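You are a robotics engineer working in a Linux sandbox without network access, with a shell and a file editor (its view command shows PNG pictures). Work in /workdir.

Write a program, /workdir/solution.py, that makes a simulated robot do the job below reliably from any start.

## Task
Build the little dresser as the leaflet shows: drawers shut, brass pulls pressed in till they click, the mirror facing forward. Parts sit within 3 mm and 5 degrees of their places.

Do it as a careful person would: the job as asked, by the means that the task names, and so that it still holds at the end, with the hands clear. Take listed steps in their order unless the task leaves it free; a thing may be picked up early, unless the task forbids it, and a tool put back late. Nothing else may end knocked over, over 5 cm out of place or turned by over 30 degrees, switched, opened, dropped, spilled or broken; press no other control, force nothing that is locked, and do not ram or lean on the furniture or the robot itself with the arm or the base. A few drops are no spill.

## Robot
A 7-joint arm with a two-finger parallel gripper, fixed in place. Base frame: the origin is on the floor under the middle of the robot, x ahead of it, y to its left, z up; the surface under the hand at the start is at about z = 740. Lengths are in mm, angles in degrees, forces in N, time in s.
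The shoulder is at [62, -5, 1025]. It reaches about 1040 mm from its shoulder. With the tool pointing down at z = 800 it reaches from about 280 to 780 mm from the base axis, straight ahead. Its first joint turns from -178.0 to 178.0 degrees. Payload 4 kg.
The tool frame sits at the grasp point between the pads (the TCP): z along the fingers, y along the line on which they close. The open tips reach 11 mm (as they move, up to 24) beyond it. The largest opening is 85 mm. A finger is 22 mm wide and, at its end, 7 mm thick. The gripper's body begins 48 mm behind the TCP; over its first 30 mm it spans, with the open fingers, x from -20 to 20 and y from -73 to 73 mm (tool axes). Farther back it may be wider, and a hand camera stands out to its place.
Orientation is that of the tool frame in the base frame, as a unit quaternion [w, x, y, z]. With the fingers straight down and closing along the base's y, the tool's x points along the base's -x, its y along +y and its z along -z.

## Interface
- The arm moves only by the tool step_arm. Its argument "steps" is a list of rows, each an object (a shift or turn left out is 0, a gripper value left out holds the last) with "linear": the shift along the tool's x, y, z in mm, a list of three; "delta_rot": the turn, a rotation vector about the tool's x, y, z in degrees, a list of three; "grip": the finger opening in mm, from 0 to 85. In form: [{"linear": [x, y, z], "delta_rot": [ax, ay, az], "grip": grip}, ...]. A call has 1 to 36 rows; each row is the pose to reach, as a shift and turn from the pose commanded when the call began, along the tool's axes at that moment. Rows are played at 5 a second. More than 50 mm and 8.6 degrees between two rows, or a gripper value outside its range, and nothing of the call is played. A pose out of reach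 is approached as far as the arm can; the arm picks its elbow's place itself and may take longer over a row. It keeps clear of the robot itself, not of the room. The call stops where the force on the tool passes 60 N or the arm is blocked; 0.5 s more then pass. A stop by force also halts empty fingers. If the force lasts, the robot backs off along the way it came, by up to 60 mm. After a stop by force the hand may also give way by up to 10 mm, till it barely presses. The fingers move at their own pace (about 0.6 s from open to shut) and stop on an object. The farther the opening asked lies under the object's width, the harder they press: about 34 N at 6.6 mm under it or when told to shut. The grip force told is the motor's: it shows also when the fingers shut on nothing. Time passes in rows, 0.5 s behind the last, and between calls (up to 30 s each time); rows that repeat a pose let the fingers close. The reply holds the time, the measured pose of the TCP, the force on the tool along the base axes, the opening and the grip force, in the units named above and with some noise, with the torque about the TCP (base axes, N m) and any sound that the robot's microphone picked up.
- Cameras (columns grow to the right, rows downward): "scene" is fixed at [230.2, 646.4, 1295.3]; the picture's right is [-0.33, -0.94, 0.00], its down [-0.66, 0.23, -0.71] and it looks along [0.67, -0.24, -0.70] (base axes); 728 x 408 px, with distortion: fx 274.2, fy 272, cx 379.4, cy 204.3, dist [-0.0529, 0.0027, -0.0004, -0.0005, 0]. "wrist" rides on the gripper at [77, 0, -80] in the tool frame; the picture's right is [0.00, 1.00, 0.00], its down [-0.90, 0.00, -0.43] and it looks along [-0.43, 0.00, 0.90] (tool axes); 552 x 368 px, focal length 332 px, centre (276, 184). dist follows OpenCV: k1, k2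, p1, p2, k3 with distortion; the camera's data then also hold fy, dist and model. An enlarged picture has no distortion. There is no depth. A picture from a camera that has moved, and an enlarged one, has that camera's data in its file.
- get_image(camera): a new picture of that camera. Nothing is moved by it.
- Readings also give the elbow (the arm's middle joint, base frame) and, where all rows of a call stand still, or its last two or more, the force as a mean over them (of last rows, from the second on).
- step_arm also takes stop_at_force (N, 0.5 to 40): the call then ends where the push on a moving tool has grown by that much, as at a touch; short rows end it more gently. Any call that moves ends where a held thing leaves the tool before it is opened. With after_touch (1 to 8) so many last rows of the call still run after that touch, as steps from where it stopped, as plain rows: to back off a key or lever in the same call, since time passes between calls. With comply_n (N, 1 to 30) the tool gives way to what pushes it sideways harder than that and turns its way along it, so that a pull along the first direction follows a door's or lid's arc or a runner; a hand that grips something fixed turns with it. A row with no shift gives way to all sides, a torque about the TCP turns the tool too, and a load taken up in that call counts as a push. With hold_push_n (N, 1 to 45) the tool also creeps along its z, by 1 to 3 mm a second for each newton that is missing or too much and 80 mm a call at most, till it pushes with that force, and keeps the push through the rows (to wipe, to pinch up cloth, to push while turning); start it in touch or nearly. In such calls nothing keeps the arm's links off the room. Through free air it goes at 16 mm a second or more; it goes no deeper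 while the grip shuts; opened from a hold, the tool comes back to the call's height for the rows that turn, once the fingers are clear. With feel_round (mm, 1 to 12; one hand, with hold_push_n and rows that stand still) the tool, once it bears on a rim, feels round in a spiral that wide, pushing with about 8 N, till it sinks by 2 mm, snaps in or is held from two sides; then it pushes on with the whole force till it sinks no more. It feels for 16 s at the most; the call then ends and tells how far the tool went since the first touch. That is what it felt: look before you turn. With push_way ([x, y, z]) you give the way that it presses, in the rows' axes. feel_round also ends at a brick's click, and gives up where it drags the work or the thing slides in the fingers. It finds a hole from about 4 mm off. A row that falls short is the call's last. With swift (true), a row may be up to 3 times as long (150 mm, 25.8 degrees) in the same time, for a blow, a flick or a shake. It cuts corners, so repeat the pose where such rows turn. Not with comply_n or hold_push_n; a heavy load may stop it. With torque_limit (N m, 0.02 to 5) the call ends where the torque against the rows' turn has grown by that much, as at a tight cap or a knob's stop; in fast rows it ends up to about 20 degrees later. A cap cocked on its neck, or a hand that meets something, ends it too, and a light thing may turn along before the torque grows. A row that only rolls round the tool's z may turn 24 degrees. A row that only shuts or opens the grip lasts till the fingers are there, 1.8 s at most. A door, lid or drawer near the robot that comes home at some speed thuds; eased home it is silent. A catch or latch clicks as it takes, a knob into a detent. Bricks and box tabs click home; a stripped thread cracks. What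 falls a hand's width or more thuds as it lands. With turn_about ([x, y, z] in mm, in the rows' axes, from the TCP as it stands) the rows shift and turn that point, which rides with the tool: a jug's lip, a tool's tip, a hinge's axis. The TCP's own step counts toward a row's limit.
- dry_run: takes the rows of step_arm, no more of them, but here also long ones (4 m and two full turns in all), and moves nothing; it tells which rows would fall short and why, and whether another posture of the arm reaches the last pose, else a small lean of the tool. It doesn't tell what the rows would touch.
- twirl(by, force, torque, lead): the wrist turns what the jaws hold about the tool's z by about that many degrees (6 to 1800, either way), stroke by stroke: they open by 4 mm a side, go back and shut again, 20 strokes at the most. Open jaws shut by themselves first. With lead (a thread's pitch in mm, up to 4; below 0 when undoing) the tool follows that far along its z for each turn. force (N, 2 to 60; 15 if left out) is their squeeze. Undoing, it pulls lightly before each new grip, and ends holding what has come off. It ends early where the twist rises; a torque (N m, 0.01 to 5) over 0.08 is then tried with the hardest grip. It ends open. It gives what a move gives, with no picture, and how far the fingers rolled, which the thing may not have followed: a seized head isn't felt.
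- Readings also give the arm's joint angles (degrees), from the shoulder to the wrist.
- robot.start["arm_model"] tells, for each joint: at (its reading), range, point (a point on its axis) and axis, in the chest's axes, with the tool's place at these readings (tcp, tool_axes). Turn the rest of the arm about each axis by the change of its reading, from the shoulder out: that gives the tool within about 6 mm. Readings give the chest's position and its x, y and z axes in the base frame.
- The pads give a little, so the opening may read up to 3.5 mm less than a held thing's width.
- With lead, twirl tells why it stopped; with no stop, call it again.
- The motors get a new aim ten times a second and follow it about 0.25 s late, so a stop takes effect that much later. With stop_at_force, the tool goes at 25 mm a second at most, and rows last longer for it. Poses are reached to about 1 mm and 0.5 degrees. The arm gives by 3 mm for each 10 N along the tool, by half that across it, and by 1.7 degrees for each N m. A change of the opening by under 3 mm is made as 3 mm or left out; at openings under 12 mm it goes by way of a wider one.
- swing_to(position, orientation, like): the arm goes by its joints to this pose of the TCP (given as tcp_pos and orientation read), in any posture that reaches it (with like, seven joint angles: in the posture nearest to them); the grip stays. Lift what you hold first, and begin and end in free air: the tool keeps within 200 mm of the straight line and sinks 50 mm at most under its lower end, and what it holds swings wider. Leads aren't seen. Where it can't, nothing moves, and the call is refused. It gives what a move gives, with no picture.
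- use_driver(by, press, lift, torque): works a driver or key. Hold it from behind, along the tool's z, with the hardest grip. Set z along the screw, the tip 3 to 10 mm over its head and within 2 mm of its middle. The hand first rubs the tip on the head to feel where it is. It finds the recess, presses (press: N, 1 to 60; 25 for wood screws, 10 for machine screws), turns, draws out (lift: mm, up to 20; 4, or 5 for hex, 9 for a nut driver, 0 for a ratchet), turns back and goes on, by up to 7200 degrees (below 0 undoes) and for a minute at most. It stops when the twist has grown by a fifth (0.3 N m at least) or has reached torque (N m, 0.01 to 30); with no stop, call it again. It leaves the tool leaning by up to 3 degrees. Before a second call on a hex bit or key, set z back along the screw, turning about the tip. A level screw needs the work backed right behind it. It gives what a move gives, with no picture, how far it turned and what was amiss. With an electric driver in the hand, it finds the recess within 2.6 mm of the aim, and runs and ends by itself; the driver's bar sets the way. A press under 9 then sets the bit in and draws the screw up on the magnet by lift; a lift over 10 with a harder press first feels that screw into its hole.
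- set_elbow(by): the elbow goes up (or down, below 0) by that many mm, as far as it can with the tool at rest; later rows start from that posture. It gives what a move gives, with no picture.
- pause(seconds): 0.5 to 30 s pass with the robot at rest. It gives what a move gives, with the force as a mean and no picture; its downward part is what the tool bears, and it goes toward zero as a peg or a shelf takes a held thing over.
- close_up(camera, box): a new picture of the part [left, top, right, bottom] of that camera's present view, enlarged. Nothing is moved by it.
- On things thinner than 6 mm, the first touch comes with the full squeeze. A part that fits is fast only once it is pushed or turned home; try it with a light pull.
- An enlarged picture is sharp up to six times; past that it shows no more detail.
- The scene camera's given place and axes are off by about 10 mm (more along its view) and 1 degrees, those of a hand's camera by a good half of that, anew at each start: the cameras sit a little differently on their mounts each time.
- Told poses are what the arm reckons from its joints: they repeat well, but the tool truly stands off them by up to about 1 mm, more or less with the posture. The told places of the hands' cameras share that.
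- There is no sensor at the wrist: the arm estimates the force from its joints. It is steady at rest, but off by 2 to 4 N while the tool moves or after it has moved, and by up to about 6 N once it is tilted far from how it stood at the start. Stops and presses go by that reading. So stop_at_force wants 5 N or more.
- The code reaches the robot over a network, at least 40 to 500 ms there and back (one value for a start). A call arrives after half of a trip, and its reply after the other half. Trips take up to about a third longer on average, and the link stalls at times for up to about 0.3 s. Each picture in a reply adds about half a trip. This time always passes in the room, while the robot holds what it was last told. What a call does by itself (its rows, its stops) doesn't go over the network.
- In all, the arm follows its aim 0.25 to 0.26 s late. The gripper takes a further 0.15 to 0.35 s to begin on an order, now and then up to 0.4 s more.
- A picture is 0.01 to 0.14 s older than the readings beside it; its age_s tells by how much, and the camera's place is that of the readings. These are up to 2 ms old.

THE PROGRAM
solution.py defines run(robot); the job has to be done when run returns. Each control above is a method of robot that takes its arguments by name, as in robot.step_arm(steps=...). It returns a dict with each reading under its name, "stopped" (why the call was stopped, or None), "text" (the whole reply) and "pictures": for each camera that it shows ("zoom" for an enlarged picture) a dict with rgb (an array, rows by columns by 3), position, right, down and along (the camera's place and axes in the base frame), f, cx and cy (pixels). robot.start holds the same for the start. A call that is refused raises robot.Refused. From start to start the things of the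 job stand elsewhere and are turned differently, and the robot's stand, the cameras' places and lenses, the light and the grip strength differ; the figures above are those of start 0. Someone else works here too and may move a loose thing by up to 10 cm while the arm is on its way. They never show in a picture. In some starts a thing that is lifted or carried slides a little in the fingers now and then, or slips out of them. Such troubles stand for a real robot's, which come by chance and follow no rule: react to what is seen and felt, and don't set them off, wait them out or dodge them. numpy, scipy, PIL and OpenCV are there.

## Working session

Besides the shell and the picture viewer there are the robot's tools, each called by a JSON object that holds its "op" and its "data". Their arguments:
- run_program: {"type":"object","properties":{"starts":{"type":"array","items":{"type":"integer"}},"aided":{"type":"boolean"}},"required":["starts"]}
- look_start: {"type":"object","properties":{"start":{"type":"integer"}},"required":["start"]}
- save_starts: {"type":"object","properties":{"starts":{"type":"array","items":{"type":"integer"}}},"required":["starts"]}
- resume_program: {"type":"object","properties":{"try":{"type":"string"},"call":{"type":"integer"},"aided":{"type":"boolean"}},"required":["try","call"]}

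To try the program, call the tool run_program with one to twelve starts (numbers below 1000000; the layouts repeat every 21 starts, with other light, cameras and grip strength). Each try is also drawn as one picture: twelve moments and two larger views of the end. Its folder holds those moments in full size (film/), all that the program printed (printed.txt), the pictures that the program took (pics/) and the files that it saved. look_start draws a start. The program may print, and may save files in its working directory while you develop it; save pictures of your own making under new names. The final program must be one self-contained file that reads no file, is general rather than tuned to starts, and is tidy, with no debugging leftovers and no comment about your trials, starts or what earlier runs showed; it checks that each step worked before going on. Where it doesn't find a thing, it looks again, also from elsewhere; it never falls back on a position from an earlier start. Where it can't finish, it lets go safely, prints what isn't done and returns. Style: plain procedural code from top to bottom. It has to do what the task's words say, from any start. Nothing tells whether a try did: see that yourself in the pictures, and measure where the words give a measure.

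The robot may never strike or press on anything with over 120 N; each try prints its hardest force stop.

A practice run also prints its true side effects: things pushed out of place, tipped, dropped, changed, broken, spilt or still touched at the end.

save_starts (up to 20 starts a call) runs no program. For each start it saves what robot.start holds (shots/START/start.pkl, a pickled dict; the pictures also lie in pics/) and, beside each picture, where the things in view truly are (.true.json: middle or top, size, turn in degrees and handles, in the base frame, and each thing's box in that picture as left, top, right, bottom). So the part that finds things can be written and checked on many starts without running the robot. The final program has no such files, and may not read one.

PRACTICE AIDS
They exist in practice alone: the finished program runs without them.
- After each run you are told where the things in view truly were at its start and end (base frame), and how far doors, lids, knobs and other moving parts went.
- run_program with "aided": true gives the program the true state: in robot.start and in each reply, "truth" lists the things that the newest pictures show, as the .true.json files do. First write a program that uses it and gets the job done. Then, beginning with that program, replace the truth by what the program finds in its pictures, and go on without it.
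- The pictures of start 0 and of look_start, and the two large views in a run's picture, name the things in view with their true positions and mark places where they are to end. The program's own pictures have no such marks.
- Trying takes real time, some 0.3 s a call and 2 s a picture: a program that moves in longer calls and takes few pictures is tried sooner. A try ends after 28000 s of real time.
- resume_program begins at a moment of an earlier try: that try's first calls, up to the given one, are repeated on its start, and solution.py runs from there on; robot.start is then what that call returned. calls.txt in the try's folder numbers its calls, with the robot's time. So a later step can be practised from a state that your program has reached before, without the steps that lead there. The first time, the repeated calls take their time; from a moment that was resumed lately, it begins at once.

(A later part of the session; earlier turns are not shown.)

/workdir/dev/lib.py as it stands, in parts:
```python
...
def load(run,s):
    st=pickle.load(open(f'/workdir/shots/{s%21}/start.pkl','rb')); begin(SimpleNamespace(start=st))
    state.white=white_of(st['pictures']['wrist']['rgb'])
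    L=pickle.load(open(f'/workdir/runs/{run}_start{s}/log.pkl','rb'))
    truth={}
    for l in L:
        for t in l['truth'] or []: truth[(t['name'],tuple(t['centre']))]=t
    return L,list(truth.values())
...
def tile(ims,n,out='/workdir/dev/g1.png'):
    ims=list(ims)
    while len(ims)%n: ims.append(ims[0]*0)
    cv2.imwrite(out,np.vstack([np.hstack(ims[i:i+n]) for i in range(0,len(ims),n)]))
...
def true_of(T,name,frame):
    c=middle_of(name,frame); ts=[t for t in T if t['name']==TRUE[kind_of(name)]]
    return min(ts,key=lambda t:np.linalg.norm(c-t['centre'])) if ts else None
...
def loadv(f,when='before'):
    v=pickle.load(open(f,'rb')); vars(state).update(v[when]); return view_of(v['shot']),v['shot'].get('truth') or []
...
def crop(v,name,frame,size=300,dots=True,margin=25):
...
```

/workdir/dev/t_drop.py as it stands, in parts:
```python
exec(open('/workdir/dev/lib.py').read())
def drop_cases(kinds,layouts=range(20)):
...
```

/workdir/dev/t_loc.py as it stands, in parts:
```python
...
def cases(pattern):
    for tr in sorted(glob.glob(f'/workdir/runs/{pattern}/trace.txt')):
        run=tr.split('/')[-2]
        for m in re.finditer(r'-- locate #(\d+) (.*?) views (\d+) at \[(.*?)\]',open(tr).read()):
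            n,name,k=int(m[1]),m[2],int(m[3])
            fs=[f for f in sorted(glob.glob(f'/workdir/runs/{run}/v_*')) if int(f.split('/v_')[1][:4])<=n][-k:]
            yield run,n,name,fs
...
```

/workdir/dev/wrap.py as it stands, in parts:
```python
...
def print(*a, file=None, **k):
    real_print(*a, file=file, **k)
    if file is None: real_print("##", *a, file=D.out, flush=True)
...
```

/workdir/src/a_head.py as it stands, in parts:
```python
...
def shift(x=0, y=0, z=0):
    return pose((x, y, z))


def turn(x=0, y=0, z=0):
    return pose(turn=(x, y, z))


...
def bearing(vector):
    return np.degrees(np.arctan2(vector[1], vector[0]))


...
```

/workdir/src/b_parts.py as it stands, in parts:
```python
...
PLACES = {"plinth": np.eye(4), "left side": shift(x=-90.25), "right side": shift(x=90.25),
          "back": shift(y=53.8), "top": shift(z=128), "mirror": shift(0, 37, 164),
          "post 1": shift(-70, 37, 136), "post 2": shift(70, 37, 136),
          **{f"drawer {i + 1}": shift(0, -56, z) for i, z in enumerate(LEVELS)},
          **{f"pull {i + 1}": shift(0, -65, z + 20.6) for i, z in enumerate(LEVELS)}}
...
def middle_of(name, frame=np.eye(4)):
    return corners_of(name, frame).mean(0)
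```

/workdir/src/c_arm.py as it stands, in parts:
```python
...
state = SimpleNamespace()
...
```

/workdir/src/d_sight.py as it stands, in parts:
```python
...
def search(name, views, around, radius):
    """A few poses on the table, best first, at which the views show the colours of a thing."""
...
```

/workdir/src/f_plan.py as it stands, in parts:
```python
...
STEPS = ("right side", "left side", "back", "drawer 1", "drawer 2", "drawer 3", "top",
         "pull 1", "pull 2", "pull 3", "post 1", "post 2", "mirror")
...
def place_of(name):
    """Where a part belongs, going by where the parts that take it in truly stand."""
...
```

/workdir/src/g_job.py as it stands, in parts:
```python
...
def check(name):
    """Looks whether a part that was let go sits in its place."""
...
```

```bash
cd /workdir; f(){ awk "/^== $2/,0" runs/024_start$1/trace.txt | grep -v "^ v.* plinth\| swing \|resser\| g60\|views_from\|let_go" | cut -c1-150 | head -$3; echo; }; f 115 "pull 3" 22; f 116 "pull 1" 62
```

```text
== pull 3 from call 345, real 1370 s
-- plan #345 pull 3 -42 w22.0 tool [  7.  -3.  23.   0. 176.   0.] rest None [517. 302. 748.] tilt 0 5s
 v351 pull holder refine 0.93/113 0.2 -0.0 0.4 0.0 -0.0 0.0 e 1.1 0.1 0.4 -0.1
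   brass 1.00
 v351 pull 3 True e 0.8 0.8 0.4 -0.1
 #352 take g36.0 at [549.0, 409.8, 854.2] F [ 0  1 -1] w 35.6  
 #353 take [ 0.1  0.2 55.4] at [551.3, 407.6, 798.3] F [-1  0  0] w 35.6  
 #354 take [-0.  0. 20.] at [552.9, 406.2, 778.5] F [0 1 0] w 35.6  
 #355 take g0 at [553.0, 406.3, 778.7] F [0 1 0] w 22.0  
!#356 take [ -2.1   0.  -29.9] at [553.1, 406.7, 798.2] F [ 0  0 -2] w 0.0 stopped in row 6: the held thing left the tool 
## At the pull 3: the pull 3 slipped out of the fingers.
-- recover #356 lost ['pull 3'] held None
 #357 withdraw g30 at [553.0, 406.6, 798.1] F [ 0  0 -2] w 29.9  
 #358 withdraw [ -0.  -0. -50.] at [551.6, 409.0, 848.5] F [-1 -1 -2] w 29.9  
-- locate #372 pull 3 views 3 at [556. 417. 758.] tilt 78 share 0.21 merit 1.6 e 0.6 4.1 -3.8 26.4 15s
-- locate #387 pull 3 views 4 at [557. 417. 758.] tilt 81 share 0.51 merit 6.1 e 2.9 3.0 2.1 -31.0 17s
-- plan #394 pull 3 -467 w16 tool [   0.  -20.   20. -116.  116.   21.]  4s
## At the pull 3: there is no way to take the pull 3.
-- recover #394 lost [] held None
 #395 withdraw g30 at [197.1, 507.3, 1072.6] F [1 0 0] w 29.9  
-- plan #401 pull 3 -467 w16 tool [   0.  -20.   20. -116.  116.   21.]  4s
## At the pull 3: there is no way to take the pull 3.

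== pull 1 from call 277, real 1336 s
-- plan #277 pull 1 -45 w22.0 tool [  7.  -3.  23.   0. 176.   0.] rest None [628. 125. 748.] tilt 0 5s
 v283 pull holder refine 0.94/115 0.8 1.1 1.1 0.0 -0.1 0.1 e -0.1 -1.2 1.1 -0.1
   brass 1.00
 v283 pull 1 True e -0.1 -1.4 1.1 -0.1
 #284 take g36.0 at [671.3, -1.3, 853.3] F [0 1 0] w 36.4  
 #285 take [-0.8  1.6 53.8] at [672.5, -6.1, 799.7] F [0 1 0] w 36.4  
 #286 take [-0. -0. 20.] at [673.2, -7.0, 779.8] F [0 1 0] w 36.4  
 #287 take g0 at [673.8, -6.8, 781.8] F [0 1 3] w 14.4  
 #288 take g36.0 at [672.9, -7.3, 780.0] F [0 2 0] w 35.6  
 #289 take [  0.   0. -75.] at [673.4, -1.9, 854.2] F [-1  1  0] w 35.6  
## At the pull 1: the fingers missed the pull 1.
-- recover #289 lost [] held None
 #290 withdraw g35.6 at [673.4, -2.0, 854.1] F [-1  1  0] w 35.6  
-- plan #297 pull 1 -45 w22.0 tool [  7.  -3.  23.   0. 176.   0.] rest None [628. 125. 748.] tilt 0 5s
 v302 pull holder refine 0.95/106 -0.2 2.5 1.1 0.0 -0.1 -2.6 e 0.7 -0.6 1.1 0.2
   brass 0.97
 v302 pull 1 True e 0.9 -2.0 1.1 0.2
 #303 take g36.0 at [673.2, -2.5, 854.1] F [0 0 1] w 35.6  
 #304 take [ 0.4  4.1 54.6] at [676.6, -6.0, 799.8] F [-2  1  1] w 35.6  
 #305 take [ 0. -0. 20.] at [676.8, -7.0, 779.9] F [-2  0  2] w 35.6  
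!#306 take g0 at [677.4, -7.1, 782.2] F [-2  1  5] w 14.4  
 #307 take g36.0 at [676.3, -7.2, 780.0] F [-1  0  1] w 36.0  
 #308 take [ -0.  -0. -75.] at [676.7, -1.5, 854.9] F [-1  1  0] w 36.0  
## At the pull 1: the fingers missed the pull 1.
-- recover #308 lost [] held None
 #309 withdraw g36.0 at [676.6, -1.6, 854.6] F [-1  0  0] w 36.0  
-- plan #316 pull 1 -45 w22.0 tool [  7.  -3.  23.   0. 176.   0.] rest None [628. 125. 748.] tilt 0 5s
 v321 pull holder refine 0.93/105 -0.3 1.9 1.2 -0.0 -0.1 -2.7 e 0.5 -0.7 1.2 -0.4
   brass 0.96
 v321 pull 1 True e 1.0 -2.1 1.1 -0.4
 #322 take g36.0 at [676.5, -2.1, 854.4] F [0 1 0] w 36.0  
 #323 take [ 0.7  4.2 55. ] at [680.6, -5.6, 799.7] F [-1  1  1] w 36.0  
 #324 take [ 0. -0. 20.] at [680.4, -6.4, 779.3] F [0 0 1] w 36.0  
!#325 take g0 at [681.2, -6.3, 782.2] F [-1  1  5] w 14.4  
 #326 take g36.0 at [680.4, -6.5, 779.0] F [-1  1  1] w 36.0  
 #327 take [  0.  -0. -75.] at [681.1, -2.0, 854.5] F [-1  1  0] w 36.0  
## At the pull 1: the fingers missed the pull 1.
-- recover #327 lost [] held None
 #328 withdraw g36.0 at [681.1, -2.0, 854.4] F [-1  1  0] w 36.0  
-- plan #335 pull 1 -45 w22.0 tool [  7.  -3.  23.   0. 176.   0.] rest None [628. 125. 748.] tilt 0 5s
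 v340 pull holder refine 0.93/112 -0.4 2.1 1.2 -0.0 -0.1 -1.7 e 0.3 -0.5 1.2 -0.1
   brass 0.99
 v340 pull 1 True e 0.9 -1.8 1.1 -0.1
 #341 take g36.0 at [680.3, -1.9, 854.6] F [-1  0  0] w 36.0  
 #342 take [ 0.5  3.6 55.1] at [683.6, -6.0, 799.5] F [0 0 2] w 36.0  
 #343 take [ 0.  0. 20.] at [683.7, -7.2, 779.1] F [0 1 1] w 36.0  
 #344 take g0 at [683.7, -7.2, 779.4] F [0 1 1] w 21.2  
 #345 take [ -2.1   0.  -29.9] at [683.9, -7.0, 809.3] F [-2  0 -1] w 14.0  
## At the pull 1: the pull 1 slipped out of the fingers.
-- recover #345 lost ['pull 1'] held None
 #346 withdraw g30 at [683.8, -7.0, 809.2] F [-2  0  0] w 30.1  
 #347 withdraw [  0.   0. -50.] at [684.2, -3.7, 859.2] F [-1  2  0] w 30.1  
-- locate #361 pull 1 views 3 at [683.  -1. 755.] tilt 74 share 0.20 merit 2.4 e 3.1 2.4 4.1 51.0 14s
-- locate #377 pull 1 views 4 at [688.  -0. 755.] tilt 82 share 0.51 merit 9.0 e 0.0 -0.7 0.3 8.1 18s
-- plan #384 pull 1 -229 w16 tool [   0.  -22.   20. -112.  112.   28.]  5s
## At the pull 1: there is no way to take the pull 1.
-- recover #384 lost [] held None
 #385 withdraw g30.1 at [396.7, 288.1, 1072.8] F [-1 -1  0] w 30.1  
-- plan #391 pull 1 -229 w16 tool [   0.  -22.   20. -112.  112.   28.]  5s
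## At the pull 1: there is no way to take the pull 1.
-- recover #391 lost [] held None
```

```bash
cd /workdir; for s in $(seq 105 116); do echo "== $s: $(grep -- '-- slid' runs/024_start$s/trace.txt | sed 's/-- slid //' | awk '{$1=$1};1' | tr '\n' ';')"; done; grep -h "pull_slip" runs/024_start1*/trace.txt | awk '{print $3, $7}' | tr '\n' ';'; echo; grep -h "placed pull" -B1 runs/024_start1*/trace.txt | grep brass | awk '{print $2}' | tr '\n' ' '; grep -h "^ v.* pull [123] True" runs/024_start1*/trace.txt | awk '{print $8}' | tr '\n' ' '
```

```text
== 105: right side [0.1 0. 4.3 0. 0.1 0. ];
== 106: drawer 1 [ 1.6 0. 0.3 -0. -4.9 0. ];drawer 1 [-3.7 0. 0.2 0. -0.3 -0. ];drawer 3 [-1.6 0. 3.1 -0. 2.6 -0. ];top [0.2 0. 3.2 0. 0.1 0. ];mirror [-1.2 0. 9.5 0. -0.1 -0. ];
== 107: drawer 2 [-0.7 0. 5. 0. 0.9 -0. ];
== 108: 
== 109: 
== 110: right side [-1.2 0. 3.2 0. 1.1 -0. ];left side [-0.5 0. 8. -0. -0.4 -0. ];mirror [-1.6 0. 5.4 0. -0. -0. ];
== 111: top [ 1.3 0. 11.5 -0. 0.1 0. ];mirror [ 0.6 0. 6.1 0. -0.2 0. ];
== 112: 
== 113: 
== 114: 
== 115: 
== 116: 
0.20 -0.5;-0.00 -0.3;-0.30 -0.5;-0.50 -0.1;-2.00 1.8;-0.65 -0.9;-0.75 -0.2;-0.65 0.4;-0.80 -0.3;-0.45 -0.5;-0.80 0.5;6.95 0.5;6.95 -0.2;6.95 -0.4;6.95 -0.2;6.95 0.1;6.95 0.1;6.95 0.0;6.95 0.5;6.95 -0.2;6.95 0.4;6.95 0.2;0.55 0.1;0.25 -0.1;-0.40 0.4;-0.05 -0.3;0.45 -0.1;-0.05 0.7;-0.35 1.5;0.50 0.0;0.35 0.3;0.20 0.3;0.15 -0.7;0.40 -0.4;-0.05 0.3;-0.30 -0.3;0.10 -0.1;0.05 0.0;0.55 0.1;0.55 -0.6;
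0.50 0.46 0.52 0.47 0.46 0.66 0.63 0.65 0.64 0.68 0.63 0.67 0.57 0.52 0.53 0.64 0.54 0.59 0.67 0.61 0.65 0.68 0.64 0.67 0.56 0.67 0.68 0.2 0.0 -0.1 0.0 -0.1 -0.0 -0.1 -0.8 -0.0 -0.8 -1.1 0.0 0.9 -1.0 0.0 -0.3 0.0 -0.8 -0.8 -0.3 -0.0 0.0 0.0 -0.3 0.0 -0.4 0.0 -1.1 -0.0 -0.2 0.0 -1.0 0.0 -1.3 -0.0 -0.0 -0.0 0.0 0.0 -0.0 0.0 -0.0 -0.0 -0.0 0.0 0.2 -0.0 0.0 -0.0 -0.1 0.0 -0.2 -0.0 -0.5 -0.1 0.0 -0.3 0.0 0.4 0.0 0.1 0.0 0.1 0.0 0.3 -0.0 0.3 -0.0 0.1 -0.0 0.3 -0.0 -0.1 -0.0 0.2 -0.0 0.1 0.0 0.5 0.5 0.0 0.5 -0.0 0.4 1.1 1.1 1.1 1.1 
```

```bash
cd /workdir; export OMP_NUM_THREADS=1; ls runs/024_start114/v_04[45]*; cat > dev/t2.py <<'EOF'
exec(open('/workdir/dev/lib.py').read())
ims=[]
for run,ns in (('024_start114',(450,454,458)),('024_start115',(378,382,387)),('024_start116',(283,302,377)),('024_start108',(371,)),('024_start105',(402,397))):
    fs=sorted(glob.glob(f'/workdir/runs/{run}/v_*'))
    for n in ns:
        f=min(fs,key=lambda f:abs(int(f.split('/v_')[1][:4])-n)); v,T=loadv(f)
        if run[-2:] in('08','05'):
            nm='pull 2' if run[-1]=='8' else 'pull 3'; im=crop(v,nm,place_of(nm),400,False,130)
        else: im=crop(v,'pull holder',state.poses['pull holder'],400,False,0)
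        cv2.putText(im,run[-3:]+' '+f.split('/v_')[1][:4],(5,15),0,.5,(0,255,255)); ims.append(im)
        print(run,n,[(t['centre'],t['yaw'],t['tilt']) for t in T if 'pull' in t['name'] or 'knob' in t['name']])
tile(ims,4)
EOF
python3 dev/t2.py
```

```text
runs/024_start114/v_0450_pull2_views_from.pkl
runs/024_start114/v_0454_pull2_views_from.pkl
runs/024_start114/v_0458_pull2_views_from.pkl
024_start114 450 [([521.0, -10.0, 783.0], 106.0, 90), ([598.0, -158.0, 755.0], -99.0, 90), ([592.0, -198.0, 755.0], -99.0, 90), ([598.0, -158.0, 746.0], -99.0, 0)]
024_start114 454 [([521.0, -10.0, 783.0], 106.0, 90), ([598.0, -158.0, 755.0], -99.0, 90), ([592.0, -198.0, 755.0], -99.0, 90), ([598.0, -158.0, 746.0], -99.0, 0)]
024_start114 458 [([521.0, -10.0, 783.0], 106.0, 90), ([598.0, -158.0, 755.0], -99.0, 90), ([592.0, -198.0, 755.0], -99.0, 90), ([598.0, -158.0, 746.0], -99.0, 0)]
024_start115 378 [([327.0, 356.0, 783.0], 40.0, 90), ([327.0, 356.0, 825.0], 40.0, 90), ([557.0, 421.0, 755.0], -37.0, 90), ([525.0, 445.0, 746.0], -37.0, 0)]
024_start115 382 [([327.0, 356.0, 783.0], 40.0, 90), ([327.0, 356.0, 825.0], 40.0, 90), ([557.0, 421.0, 755.0], -37.0, 90), ([525.0, 445.0, 746.0], -37.0, 0)]
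024_start115 387 [([327.0, 356.0, 783.0], 40.0, 90), ([327.0, 356.0, 825.0], 40.0, 90), ([557.0, 421.0, 755.0], -37.0, 90), ([525.0, 445.0, 746.0], -37.0, 0)]
024_start116 283 [([674.0, -1.0, 755.0], -91.0, 90), ([673.0, -41.0, 755.0], -91.0, 90), ([672.0, -81.0, 755.0], -91.0, 90), ([673.0, -41.0, 746.0], -91.0, 0)]
024_start116 302 [([679.0, 0.0, 755.0], -94.0, 90), ([676.0, -41.0, 755.0], -95.0, 90), ([673.0, -81.0, 755.0], -93.0, 90), ([675.0, -40.0, 746.0], -94.0, 0)]
024_start116 377 [([689.0, 0.0, 755.0], -100.0, 90), ([682.0, -40.0, 755.0], -102.0, 90), ([674.0, -80.0, 755.0], -101.0, 90), ([681.0, -40.0, 746.0], -100.0, 0)]
024_start108 371 [([287.0, 304.0, 783.0], 34.0, 90), ([293.0, 295.0, 824.0], 34.0, 90), ([548.0, 434.0, 755.0], -51.0, 90), ([523.0, 465.0, 746.0], -51.0, 0)]
024_start105 402 [([535.0, 207.0, 783.0], 93.0, 90), ([535.0, 205.0, 825.0], 93.0, 90), ([535.0, 206.0, 867.0], 93.0, 90), ([616.0, 4.0, 746.0], -91.0, 0)]
024_start105 397 [([535.0, 207.0, 783.0], 93.0, 90), ([535.0, 205.0, 825.0], 93.0, 90), ([546.0, 207.0, 867.0], 93.0, 90), ([616.0, 4.0, 746.0], -91.0, 0)]
```

View /workdir/dev/g1.png

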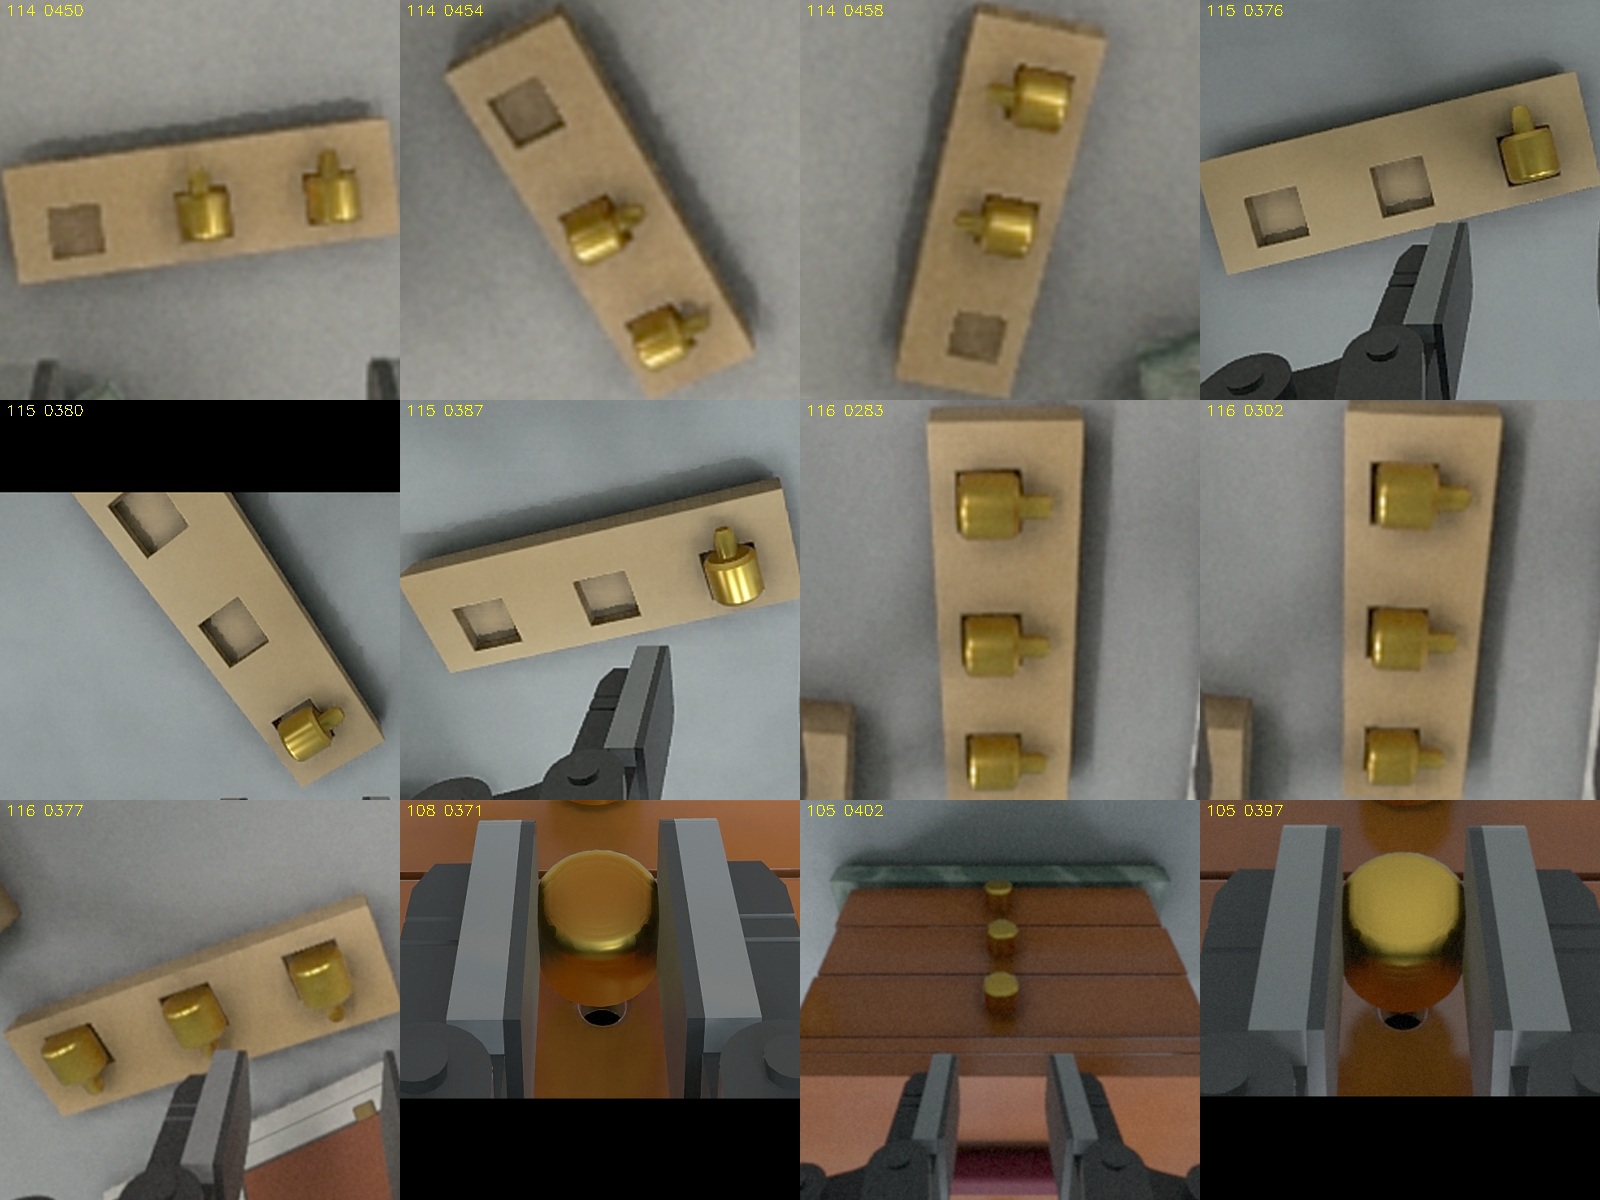

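```bash
cd /workdir; f(){ awk "/^== $2/,0" runs/024_start$1/trace.txt | grep -v "^ v.* plinth\| swing \| g60\|views_from\|let_go" | cut -c1-140 | head -$3; echo; }; f 106 "drawer 1" 75 | grep -v "resser"; f 107 "pull 1" 30 | grep -v "take\|brass"; grep -c "wriggle" runs/024_start1*/trace.txt | tr '\n' ' '; grep -h "refused" runs/024_start1*/trace.txt | cut -c1-120 | sort | uniq -c
```

```text
== drawer 1 from call 153, real 809 s
-- plan #153 drawer 1 -8 w9 tool [  0.  -4.  35. 178.   0.  23.]  0s
 v164 drawer 1 refine 0.94/359 -0.1 0.7 -0.1 -0.3 0.1 -0.1 e 2.4 -0.4 -0.3 -0.5
 #165 take g25 at [403.4, -371.3, 847.2] F [0 0 1] w 24.8  
 #166 take [-0.4 -1.3 54.8] at [389.4, -372.0, 794.7] F [0 0 2] w 24.8  
 #167 take [ 0.  0. 20.] at [384.5, -371.8, 774.9] F [0 0 1] w 24.8  
 #168 take g0 at [384.5, -371.7, 775.0] F [0 0 1] w 8.7  
 #169 take [ 15.5   0.  -58. ] at [384.4, -371.0, 834.9] F [ 0  0 -2] w 8.7  
 v176 drawer 1 t_held 0.98/179 -0.3 -0.1 0.2 -0.5 0.0 -0.0 e -1.4 1.2 5.1 0.3 tilt 89
!#177 put_in [-15.2   0.2  57.7] at [663.8, 42.8, 799.9] F [0 1 5] w 9.3  
 v178 drawer 1 t_held 0.99/179 -0.4 0.1 0.2 1.3 -0.6 0.1 e -1.4 1.5 5.6 -0.5 tilt 92
!#179 put_in [-0.7 -2.5  1.6] at [662.7, 42.5, 801.5] F [3 2 7] w 9.6  
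!#180 push_home [  0.2 -65.7  -1.5] at [615.3, 35.1, 803.1] F [0 0 4] w 9.3 stopped in row 27: touch 
 #181 put_in [-0.1 48.5  1.1] at [663.3, 42.3, 803.5] F [-2  0  3] w 8.7  
 v182 drawer 1 t_held 0.97/186 -0.0 0.1 0.0 1.0 0.1 -0.0 e -1.1 1.3 4.7 -0.3 tilt 89
-- slid drawer 1 [ 1.6  0.   0.3 -0.  -4.9  0. ]
!#183 put_in [-3.1 -2.   4.5] at [663.3, 40.4, 801.3] F [2 1 8] w 9.3  
!#184 wriggle [-0.3 -5.  -0.2] at [657.9, 39.3, 800.6] F [2 0 8] w 9.3  
!#185 wriggle [-0.4 -1.4 -0.9] at [656.3, 38.3, 800.9] F [2 1 8] w 9.3  
!#186 push_home [ -0.1 -65.4  -0.7] at [627.1, 34.1, 801.7] F [0 0 3] w 8.7 stopped in row 17: touch 
 #187 put_in [ 0.  37.1  0.6] at [664.3, 39.3, 802.4] F [0 1 3] w 8.7  
 v188 drawer 1 t_held 0.98/181 -0.9 0.1 0.2 0.7 -0.3 -0.0 e -0.5 1.8 3.8 -0.4
!#189 put_in [-0.1 -2.2  5.8] at [663.6, 40.4, 800.2] F [2 1 8] w 9.3  
!#190 wriggle [-0.3 -5.  -0.2] at [658.1, 39.9, 800.1] F [2 1 8] w 9.3  
!#191 wriggle [-0.4 -1.4 -0.9] at [657.0, 39.7, 800.0] F [1 2 6] w 9.3  
!#192 push_home [ -0.1 -65.4  -0.3] at [604.2, 31.5, 801.6] F [0 0 2] w 8.7 stopped in row 29: touch 
 #193 put_in [ 0.  60.1  0.7] at [663.9, 40.8, 801.9] F [-1  1  2] w 8.7  
 v194 drawer 1 t_held 0.98/184 -0.9 0.1 0.2 0.7 -0.4 -0.0 e -0.8 1.2 3.6 0.2
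!#195 put_in [-0.2 -2.   2.3] at [662.7, 40.5, 800.8] F [0 1 4] w 9.3  
!#196 wriggle [-0.3 -5.  -0.2] at [657.8, 39.6, 800.4] F [0 2 5] w 9.3  
!#197 wriggle [-0.4 -1.4 -0.9] at [656.1, 38.7, 800.9] F [1 1 4] w 9.3  
!#198 push_home [ -0.1 -65.4  -0.3] at [592.9, 30.0, 800.9] F [3 0 6] w 9.3  
!#199 push_home [  0.1 -37.7  -0.1] at [578.0, 27.9, 800.9] F [0 0 6] w 8.7 stopped in row 8: touch 
 #200 put_in [ 0.1 86.6  1. ] at [664.5, 40.6, 799.8] F [-2 -1  3] w 9.3  
 v201 drawer 1 t_held 0.98/183 -0.8 0.1 0.1 1.0 -0.5 0.1 e -0.8 1.8 3.2 0.4 tilt 91
!#202 put_in [ 0.9 -2.6  2.9] at [664.4, 40.4, 800.3] F [ 0 -2  6] w 9.3  
!#203 wriggle [-0.3 -5.  -0.2] at [659.2, 40.6, 800.2] F [2 1 6] w 9.3  
!#204 wriggle [-0.4 -1.4 -0.9] at [657.5, 40.0, 800.2] F [2 1 7] w 9.3  
!#205 push_home [ -0.  -65.4  -0.7] at [592.9, 31.2, 799.7] F [3 0 6] w 9.3  
!#206 push_home [  0.2 -37.7  -0.3] at [568.9, 27.9, 799.5] F [0 1 3] w 8.7 stopped in row 15: touch 
 #207 put_in [-0.1 95.6  1.6] at [662.8, 40.8, 800.4] F [0 2 3] w 8.7  
 v208 drawer 1 t_held 0.99/184 -0.5 0.1 0.1 0.8 -0.3 -0.0 e -0.1 1.1 2.1 0.1 tilt 89
!#209 put_in [-2.4 -1.   2.4] at [662.9, 40.6, 798.8] F [0 3 6] w 9.3  
!#210 wriggle [-0.3 -5.  -0.2] at [657.7, 39.6, 798.0] F [1 2 5] w 9.3  
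 #211 wriggle [-0.4 -1.4 -0.9] at [656.1, 37.8, 798.6] F [1 2 3] w 9.3  
!#212 push_home [ -0.1 -65.4  -0.5] at [632.7, 34.2, 798.4] F [-1  2  7] w 9.3 stopped in row 14: touch 
!#213 put_in [ 0.  31.7  0.5] at [665.7, 38.3, 797.8] F [-1  0  5] w 9.3  
 v214 drawer 1 t_held 0.99/183 -0.3 0.1 0.1 0.9 -0.3 0.2 e -0.4 1.8 1.1 -0.3 tilt 91
!#215 put_in [ 4.3 -3.2  0.3] at [662.8, 41.8, 799.8] F [2 0 5] w 9.3  
!#216 wriggle [-0.3 -5.  -0.2] at [657.8, 41.6, 799.5] F [2 0 6] w 9.3  
!#217 wriggle [-0.4 -1.4 -0.9] at [656.5, 40.7, 799.6] F [2 0 5] w 9.3  
!#218 push_home [  0.1 -65.4  -0.6] at [591.2, 31.2, 799.0] F [2 0 6] w 9.3  
!#219 push_home [  0.3 -37.7  -0.3] at [560.3, 27.5, 798.0] F [0 0 5] w 8.7 stopped in row 18: touch 
!#220 put_in [-0.3 98.2  1.6] at [658.9, 42.0, 799.0] F [0 0 5] w 8.7  
 #221 put_in [-0.   6.   0.1] at [664.2, 42.6, 799.2] F [-1  2  3] w 8.7  
 v222 drawer 1 t_held 0.99/186 -0.1 0.1 0.0 1.4 -0.5 0.1 e 0.1 1.2 1.1 -0.3 tilt 89
!#223 put_in [-2.9 -3.  -0.5] at [661.5, 40.1, 799.1] F [1 3 5] w 9.3  
!#224 wriggle [-0.3 -5.  -0.2] at [657.1, 38.8, 798.4] F [1 0 5] w 9.3  
!#225 wriggle [-0.4 -1.4 -0.9] at [656.0, 37.6, 798.7] F [0 1 4] w 9.3  
!#226 push_home [  0.  -65.4  -1.1] at [591.1, 28.7, 798.6] F [2 0 4] w 9.3  
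!#227 push_home [  0.2 -37.7  -0.6] at [561.6, 25.2, 797.9] F [0 1 5] w 9.3 stopped in row 18: touch 
 #228 put_in [-0.1 97.3  2.3] at [658.4, 39.0, 798.2] F [1 1 4] w 8.7  
!#229 put_in [-0.   5.9  0.1] at [663.9, 39.9, 798.3] F [0 0 4] w 8.7  
 v230 drawer 1 t_held 0.97/186 -0.0 0.1 0.0 1.0 -0.2 0.0 e 0.0 1.9 0.2 0.3 tilt 89
 #231 put_in [-0.3 -0.  -0.2] at [664.6, 39.6, 798.6] F [3 0 2] w 8.7  
## At the drawer 1: the drawer 1 does not go into its place.
-- recover #231 lost [] held drawer 1
 #232 withdraw [ 17.1   0.9 -47. ] at [664.6, 39.8, 847.8] F [0 0 0] w 8.7  
 v239 drawer 1 t_held 0.99/228 0.0 -0.1 0.2 -1.1 -0.1 -0.3 e -1.9 0.7 3.3 -0.4 tilt 88
-- slid drawer 1 [-3.7  0.   0.2  0.  -0.3 -0. ]
 #240 set_down [-6.2  0.2 27.9] at [398.7, -500.4, 782.1] F [1 0 3] w 8.7  
!#241 set_down [-2.6  0.1  7. ] at [398.5, -500.7, 780.9] F [2 0 4] w 8.7 stopped in row 6: touch 
 #242 set_down [ 0.2 -0.  -0.7] at [398.7, -500.8, 781.5] F [ 2 -1  2] w 8.7  

== pull 1 from call 288, real 1329 s
-- plan #288 pull 1 -45 w22.0 tool [  -7.   -3.   23.   -0. -176.   -0.] rest None [490. 402. 748.] tilt 0 4s
 v294 pull holder refine 0.97/110 -0.1 0.2 -0.3 -0.0 0.0 -0.1 e -0.1 1.4 -0.3 -0.3
 v294 pull 1 True e -0.2 0.8 -0.3 -0.3
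## At the pull 1: no clear way for the arm.
-- recover #299 lost [] held pull 1
 #300 withdraw [  0.  -0. -50.] at [478.0, 573.4, 858.1] F [ 2 -1  1] w 22.0  
 #307 set_down [-1.9  0.  29.9] at [483.0, 399.5, 776.8] F [-1  1  1] w 22.0  
 #308 set_down [-0.5  0.   7.5] at [483.2, 398.9, 770.6] F [1 0 2] w 22.0  
 #309 set_down [ 0.   0.  -0.7] at [483.2, 399.0, 770.6] F [1 0 3] w 22.0  
-- plan #320 pull 1 -18 w16 tool [   0.  -22.   20. -112.  112.   28.]  0s
 v328 fit_pull 0.08 [ 1.2 -0.6  0.   0.   0.  -0.5] e 1.2 -0.5 0.0 -0.4
 v328 pull 1 True e 1.2 -0.5 0.0 -0.4
!#334 put_in swing_to at [386.3, 395.1, 801.7] F [ 1 -2  4] w 15.9  

runs/024_start105/trace.txt:2 runs/024_start106/trace.txt:18 runs/024_start107/trace.txt:4 runs/024_start108/trace.txt:4 runs/024_start109/trace.txt:4 runs/024_start110/trace.txt:6 runs/024_start111/trace.txt:18 runs/024_start112/trace.txt:4 runs/024_start113/trace.txt:4 runs/024_start114/trace.txt:8 runs/024_start115/trace.txt:2 runs/024_start116/trace.txt:2       3    refused swing_to it found no way there; nothing moved
```

```bash
cd /workdir; for s in $(seq 105 116); do awk -v s=$s '/^== /{n=$2" "$3} /wriggle/{c[n]++} END{printf "%s:",s; for(k in c) printf " %s=%d",k,c[k]; print ""}' runs/024_start$s/trace.txt; done; grep -h "^!" runs/024_start1*/trace.txt | python3 -c "
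import sys,re
for l in sys.stdin:
    m=re.search(r'F \[([^\]]*)\]',l)
    if m and max(abs(int(x)) for x in m.group(1).split())>=9: print(l[:150].rstrip())
" | head -40; grep -h "placed" runs/024_start1*/trace.txt | python3 -c "
import sys,re,numpy as np,collections
d=collections.defaultdict(list)
for l in sys.stdin:
    n=l.split('placed ')[1].split('[')[0].strip(); d[n].append([float(x) for x in l.split('[')[1].split(']')[0].split()])
np.set_printoptions(precision=1,suppress=True)
for n,v in d.items(): print(n,np.mean(v,0),np.abs(v).max(0))
"
```

```text
105: back from=2
106: drawer 1=14 mirror from=2 back from=2
107: mirror from=2 back from=2
108: back from=4
109: mirror from=2 back from=2
110: drawer 1=2 mirror from=2 back from=2
111: drawer 1=5 mirror from=2 back from=2 pull 1=5 pull 2=2 pull 3=2
112: mirror from=2 back from=2
113: mirror from=2 back from=2
114: drawer 1=6 back from=2
115: back from=2
116: back from=2
!#451 put_in swing_to at [545.9, -173.2, 995.1] F [ 2  2 10] w 0.0 the held thing left the tool {'heard': 'thud'}
!#335 press_home [-3.8 -0.7  2.8] at [563.0, 177.4, 804.4] F [ 0 12  0] w 16.0
!#336 put_in [ 2.7  0.  -1.4] at [563.1, 177.5, 804.3] F [-1  9  0] w 16.0
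!#268 push_home [-0.1  0.2  3.6] at [517.0, 186.8, 935.1] F [-1 -5 11] w 22.0
!#493 push_home [ 0.2 -0.1  2.9] at [532.5, 148.4, 1025.0] F [ 0 -3 12] w 8.0
!#463 push_home [-0.5  0.6  3.6] at [579.0, 96.1, 1025.9] F [ 3  1 11] w 8.0
right side [-0.1 -0.1  0.1 -0.1  0.1 -0. ] [0.2 0.2 0.4 0.1 0.2 0.2]
left side [ 0.  -0.  -0.  -0.1 -0.  -0. ] [0.3 0.2 0.3 0.3 0.4 0.2]
back [-0.1 -0.2 -0.1 -0.2  0.1 -0. ] [0.6 0.6 0.5 0.4 0.5 0.4]
drawer 1 [-0.1 -0.   0.4 -0.5 -0.   0. ] [1.  0.4 0.8 0.7 0.3 0.2]
drawer 2 [-0.1  0.   0.5 -0.4 -0.1  0. ] [1.  0.8 1.  0.7 0.5 0.2]
drawer 3 [-0.   0.4  0.5 -0.4  0.1 -0.1] [1.  1.  1.4 0.8 0.4 0.3]
top [ 0.4  1.   0.  -0.5  0.1 -0. ] [1.4 1.6 0.4 1.  0.4 0.5]
pull 1 [ 0.1 -0.3  0.3  0.   0.   0. ] [1.5 0.7 1.8 0.4 0.3 0. ]
pull 2 [-0.4 -0.5  0.4 -0.3  0.   0. ] [1.3 1.  1.  0.6 0.3 0. ]
pull 3 [ 0.  -0.2  0.4 -0.4  0.2  0. ] [1.3 0.8 0.8 0.6 0.5 0. ]
post 1 [ 0.4  1.4 -0.2 -0.3  0.3 -0.1] [1.3 1.8 0.9 0.5 0.6 0.3]
post 2 [ 0.8  1.2 -0.6 -0.1  0.2  0.1] [1.7 2.  1.2 0.4 0.7 0.3]
mirror [ 0.9  1.3 -0.4  0.   0.2 -0.1] [2.7 3.1 1.1 1.5 0.5 0.8]
```

```bash
cd /workdir; export OMP_NUM_THREADS=1; cat > dev/t_end.py <<'EOF'
exec(open('/workdir/dev/lib.py').read())
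# offsets of the parts from their places (plinth frame), from the truth in the last views, and my own estimates
def truth_offsets(f):
    v=pickle.load(open(f,'rb')); T=v['shot'].get('truth') or []; P=v['after']['poses']['plinth']
    pl=[t for t in T if t['name']=='dresser plinth']
    if not pl: return {}
    pl=pl[0]; yaw=bearing(P[:3,0]); F=shift(*pl['centre'][:2],762)@turn(z=yaw)
    out={}
    for n in STEPS:
        t=true_of(T,n,F@PLACES[n])
        if t:
            d=(t['centre']-middle_of(n,F@PLACES[n]))@F[:3,:3]
            if np.linalg.norm(d)<12: out[n]=d
    return out
if __name__=='__main__':
  for run in sys.argv[1:]:
    print(run)
    fs=sorted(glob.glob(f'{run}/v_*check.pkl'))
    for f in fs[6:]:
        o=truth_offsets(f); print('  ',f.split('/')[-1][7:13],*(f'{n[:2]}{n[-1]}{np.round(o[n][:2],1)}' for n in ('right side','left side','top','post 1','post 2','mirror') if n in o))
EOF
python3 dev/t_end.py runs/024_start{106,107,109,110,111,112,113}; python3 -c "
import pickle;v=pickle.load(open('/workdir/runs/024_start114/v_0450_pull2_views_from.pkl','rb'));print(v['shot']['truth'][:3])"; cat start0/pics/000_scene.true.json 2>/dev/null | head -c 600
```

```text
runs/024_start106
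   top_ch rie[-0.2 -0.2] lee[0.4 0.2] top[0.2 1. ]
   pull1_ rie[-0.2  0.2] lee[ 0.4 -0.2] top[0.1 1. ]
   pull2_ rie[-0.   1.4] lee[-0.5  0.8] top[0.1 1. ]
   pull3_ rie[-0.   1.6] lee[-0.5  0.5] top[0.1 1. ]
   post1_ rie[0.  0.8] lee[-0.5  1.4] top[0.2 1. ] po1[0.2 2.1]
   post2_ rie[0.  0.7] lee[-0.4  1.5] top[0.3 2. ] po1[0.2 2.3] po2[0.8 1.5]
   mirror rie[0.  0.6] lee[-0.4  1.6] top[0.3 2. ] po1[0.3 2.3] po2[0.8 1.5] mir[1.9 1.2]
runs/024_start107
   top_ch rie[0.2 0.3] lee[0.4 0.9] top[ 0. -0.]
   pull1_ rie[0.1 1.1] lee[0.4 0.1] top[-0.   1.4]
   pull2_ rie[0.2 0.6] lee[0.4 0.6] top[-0.   1.4]
   pull3_ rie[0.2 0.9] lee[0.4 0.3] top[-0.   1.4]
   post1_ rie[0.2 0.5] lee[0.4 0.7] top[-0.   1.4] po1[-0.4  1.1]
   post2_ rie[0.2 0.5] lee[0.4 0.7] top[-0.   1.4] po1[-0.4  1.1] po2[-0.4  1.2]
   mirror rie[0.2 0.4] lee[0.4 0.8] top[-0.   1.4] po1[-0.4  1.2] po2[0.3 0.5] mir[1.  1.2]
runs/024_start109
   top_ch rie[-0.3  0.3] lee[-0.2 -0.2] top[0.1 1. ]
   pull1_ rie[-0.2 -0.5] lee[-0.2  0.5] top[0.1 1. ]
   pull2_ rie[-0.2  0.5] lee[-0.2  0.5] top[0.1 1. ]
   pull3_ rie[-0.2  0.9] lee[-0.2  0.2] top[0.1 1. ]
   post1_ rie[-0.2  1.5] lee[-0.2 -0.4] top[0.1 1. ] po1[0.3 1.6]
   post2_ rie[-0.2  1.2] lee[-0.2 -0.1] top[0.1 2. ] po1[0.5 1.8] po2[0.8 2.3]
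   mirror rie[-0.2  1.3] lee[-0.2 -0.3] top[0.1 2. ] po1[0.4 1.7] po2[0.7 1.4] mir[0.5 1. ]
runs/024_start110
   top_ch rie[-0.   0.4] lee[0.8 0.1] top[ 0. -0.]
   pull1_ rie[-0.  -0.1] lee[-0.  1.] top[0.4 0.9]
   pull2_ rie[-0.   0.3] lee[-0.1  0.6] top[0.4 0.9]
   pull3_ rie[-0.   0.5] lee[-0.1  0.4] top[-0.5  1.3]
   post1_ rie[-0.   0.7] lee[-0.1  0.2] top[-0.5  1.3] po1[-0.3  1.5]
   post2_ rie[-0.   0.4] lee[-0.1  0.6] top[-0.5  1.3] po1[-0.1  1.7] po2[-0.6  2.5]
   mirror rie[-0.   0.5] lee[-0.1  0.5] top[-0.5  1.3] po1[-0.2  1.6] po2[-0.6  2.6] mir[0.  1.9]
runs/024_start111
   top_ch rie[-0.5 -0.2] lee[-0.6  0.1] top[-1.  -0.1]
   pull1_ rie[-0.6  0.1] lee[0.4 0.9] top[-0.1  1. ]
   pull2_ rie[-0.6  0.3] lee[0.4 0.8] top[-0.1  1. ]
   pull3_ rie[-0.6  0.5] lee[0.4 0.5] top[-0.1  1. ]
   post1_ rie[-0.6  0.9] lee[0.4 0.1] top[-0.1  1. ] po1[-1.   1.6]
   post2_ rie[-0.6  0.7] lee[0.4 0.4] top[-0.1  1. ] po1[0.1 1.9] po2[-0.6  1.7]
   mirror rie[-0.6  0.8] lee[0.4 0.3] top[-0.1  1. ] po1[-0.8  0.7] po2[0.3 2. ] mir[-1.4  2.2]
runs/024_start112
   top_ch rie[ 0.2 -0. ] lee[0.1 0.1] top[-0.1  1. ]
   pull1_ rie[0.2 0.8] lee[0.  0.2] top[-0.1  1. ]
   pull2_ rie[0.2 0.7] lee[0.  0.3] top[-0.1  1. ]
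   pull3_ rie[0.2 0.5] lee[0.  0.5] top[-0.1  1. ]
   post1_ rie[0.2 0.1] lee[0.1 1. ] top[-0.1  1. ] po1[-0.4  1.4]
   post2_ rie[ 0.2 -0. ] lee[0.1 1.1] top[-0.1  1. ] po1[-0.3  1.5] po2[0.1 1.7]
   mirror rie[ 0.2 -0.3] lee[0.1 1.3] top[-0.1  1. ] po1[-0.2  1.7] po2[0.2 1.5] mir[-2.  2.]
runs/024_start113
   top_ch rie[ 0.2 -0.7] lee[0.3 0.7] top[0. 0.]
   pull1_ rie[0.2 0.3] lee[ 0.3 -0.2] top[0. 0.]
   pull2_ rie[0.2 0.2] lee[ 0.3 -0.2] top[-0.1  1. ]
   pull3_ rie[0.2 0.4] lee[ 0.2 -0.3] top[-0.1  1. ]
   post1_ rie[ 0.2 -0.6] lee[0.3 0.7] top[-0.1  1. ] po1[0.5 1.8]
   post2_ rie[ 0.2 -0.6] lee[0.3 0.6] top[-0.1  1. ] po1[0.4 1.7] po2[-0.2  0.4]
   mirror rie[ 0.2 -0.6] lee[0.3 0.6] top[-0.1  1. ] po1[0.4 1.7] po2[0.8 0.5] mir[1.6 1.2]
[{'name': 'dresser plinth', 'centre': [455.0, -28.0, 751.0], 'size': [216.0, 140.0, 22.0], 'yaw': -74.0, 'tilt': 0, 'foot_top_z': [740.0, 762.0]}, {'name': 'left dresser side', 'centre': [475.0, -113.0, 822.0], 'size': [17.0, 120.0, 149.0], 'yaw': 106.0, 'tilt': 0, 'foot_top_z': [748.0, 897.0]}, {'name': 'right dresser side', 'centre': [428.0, 54.0, 822.0], 'size': [17.0, 120.0, 149.0], 'yaw': 106.0, 'tilt': 0, 'foot_top_z': [748.0, 897.0]}]
```

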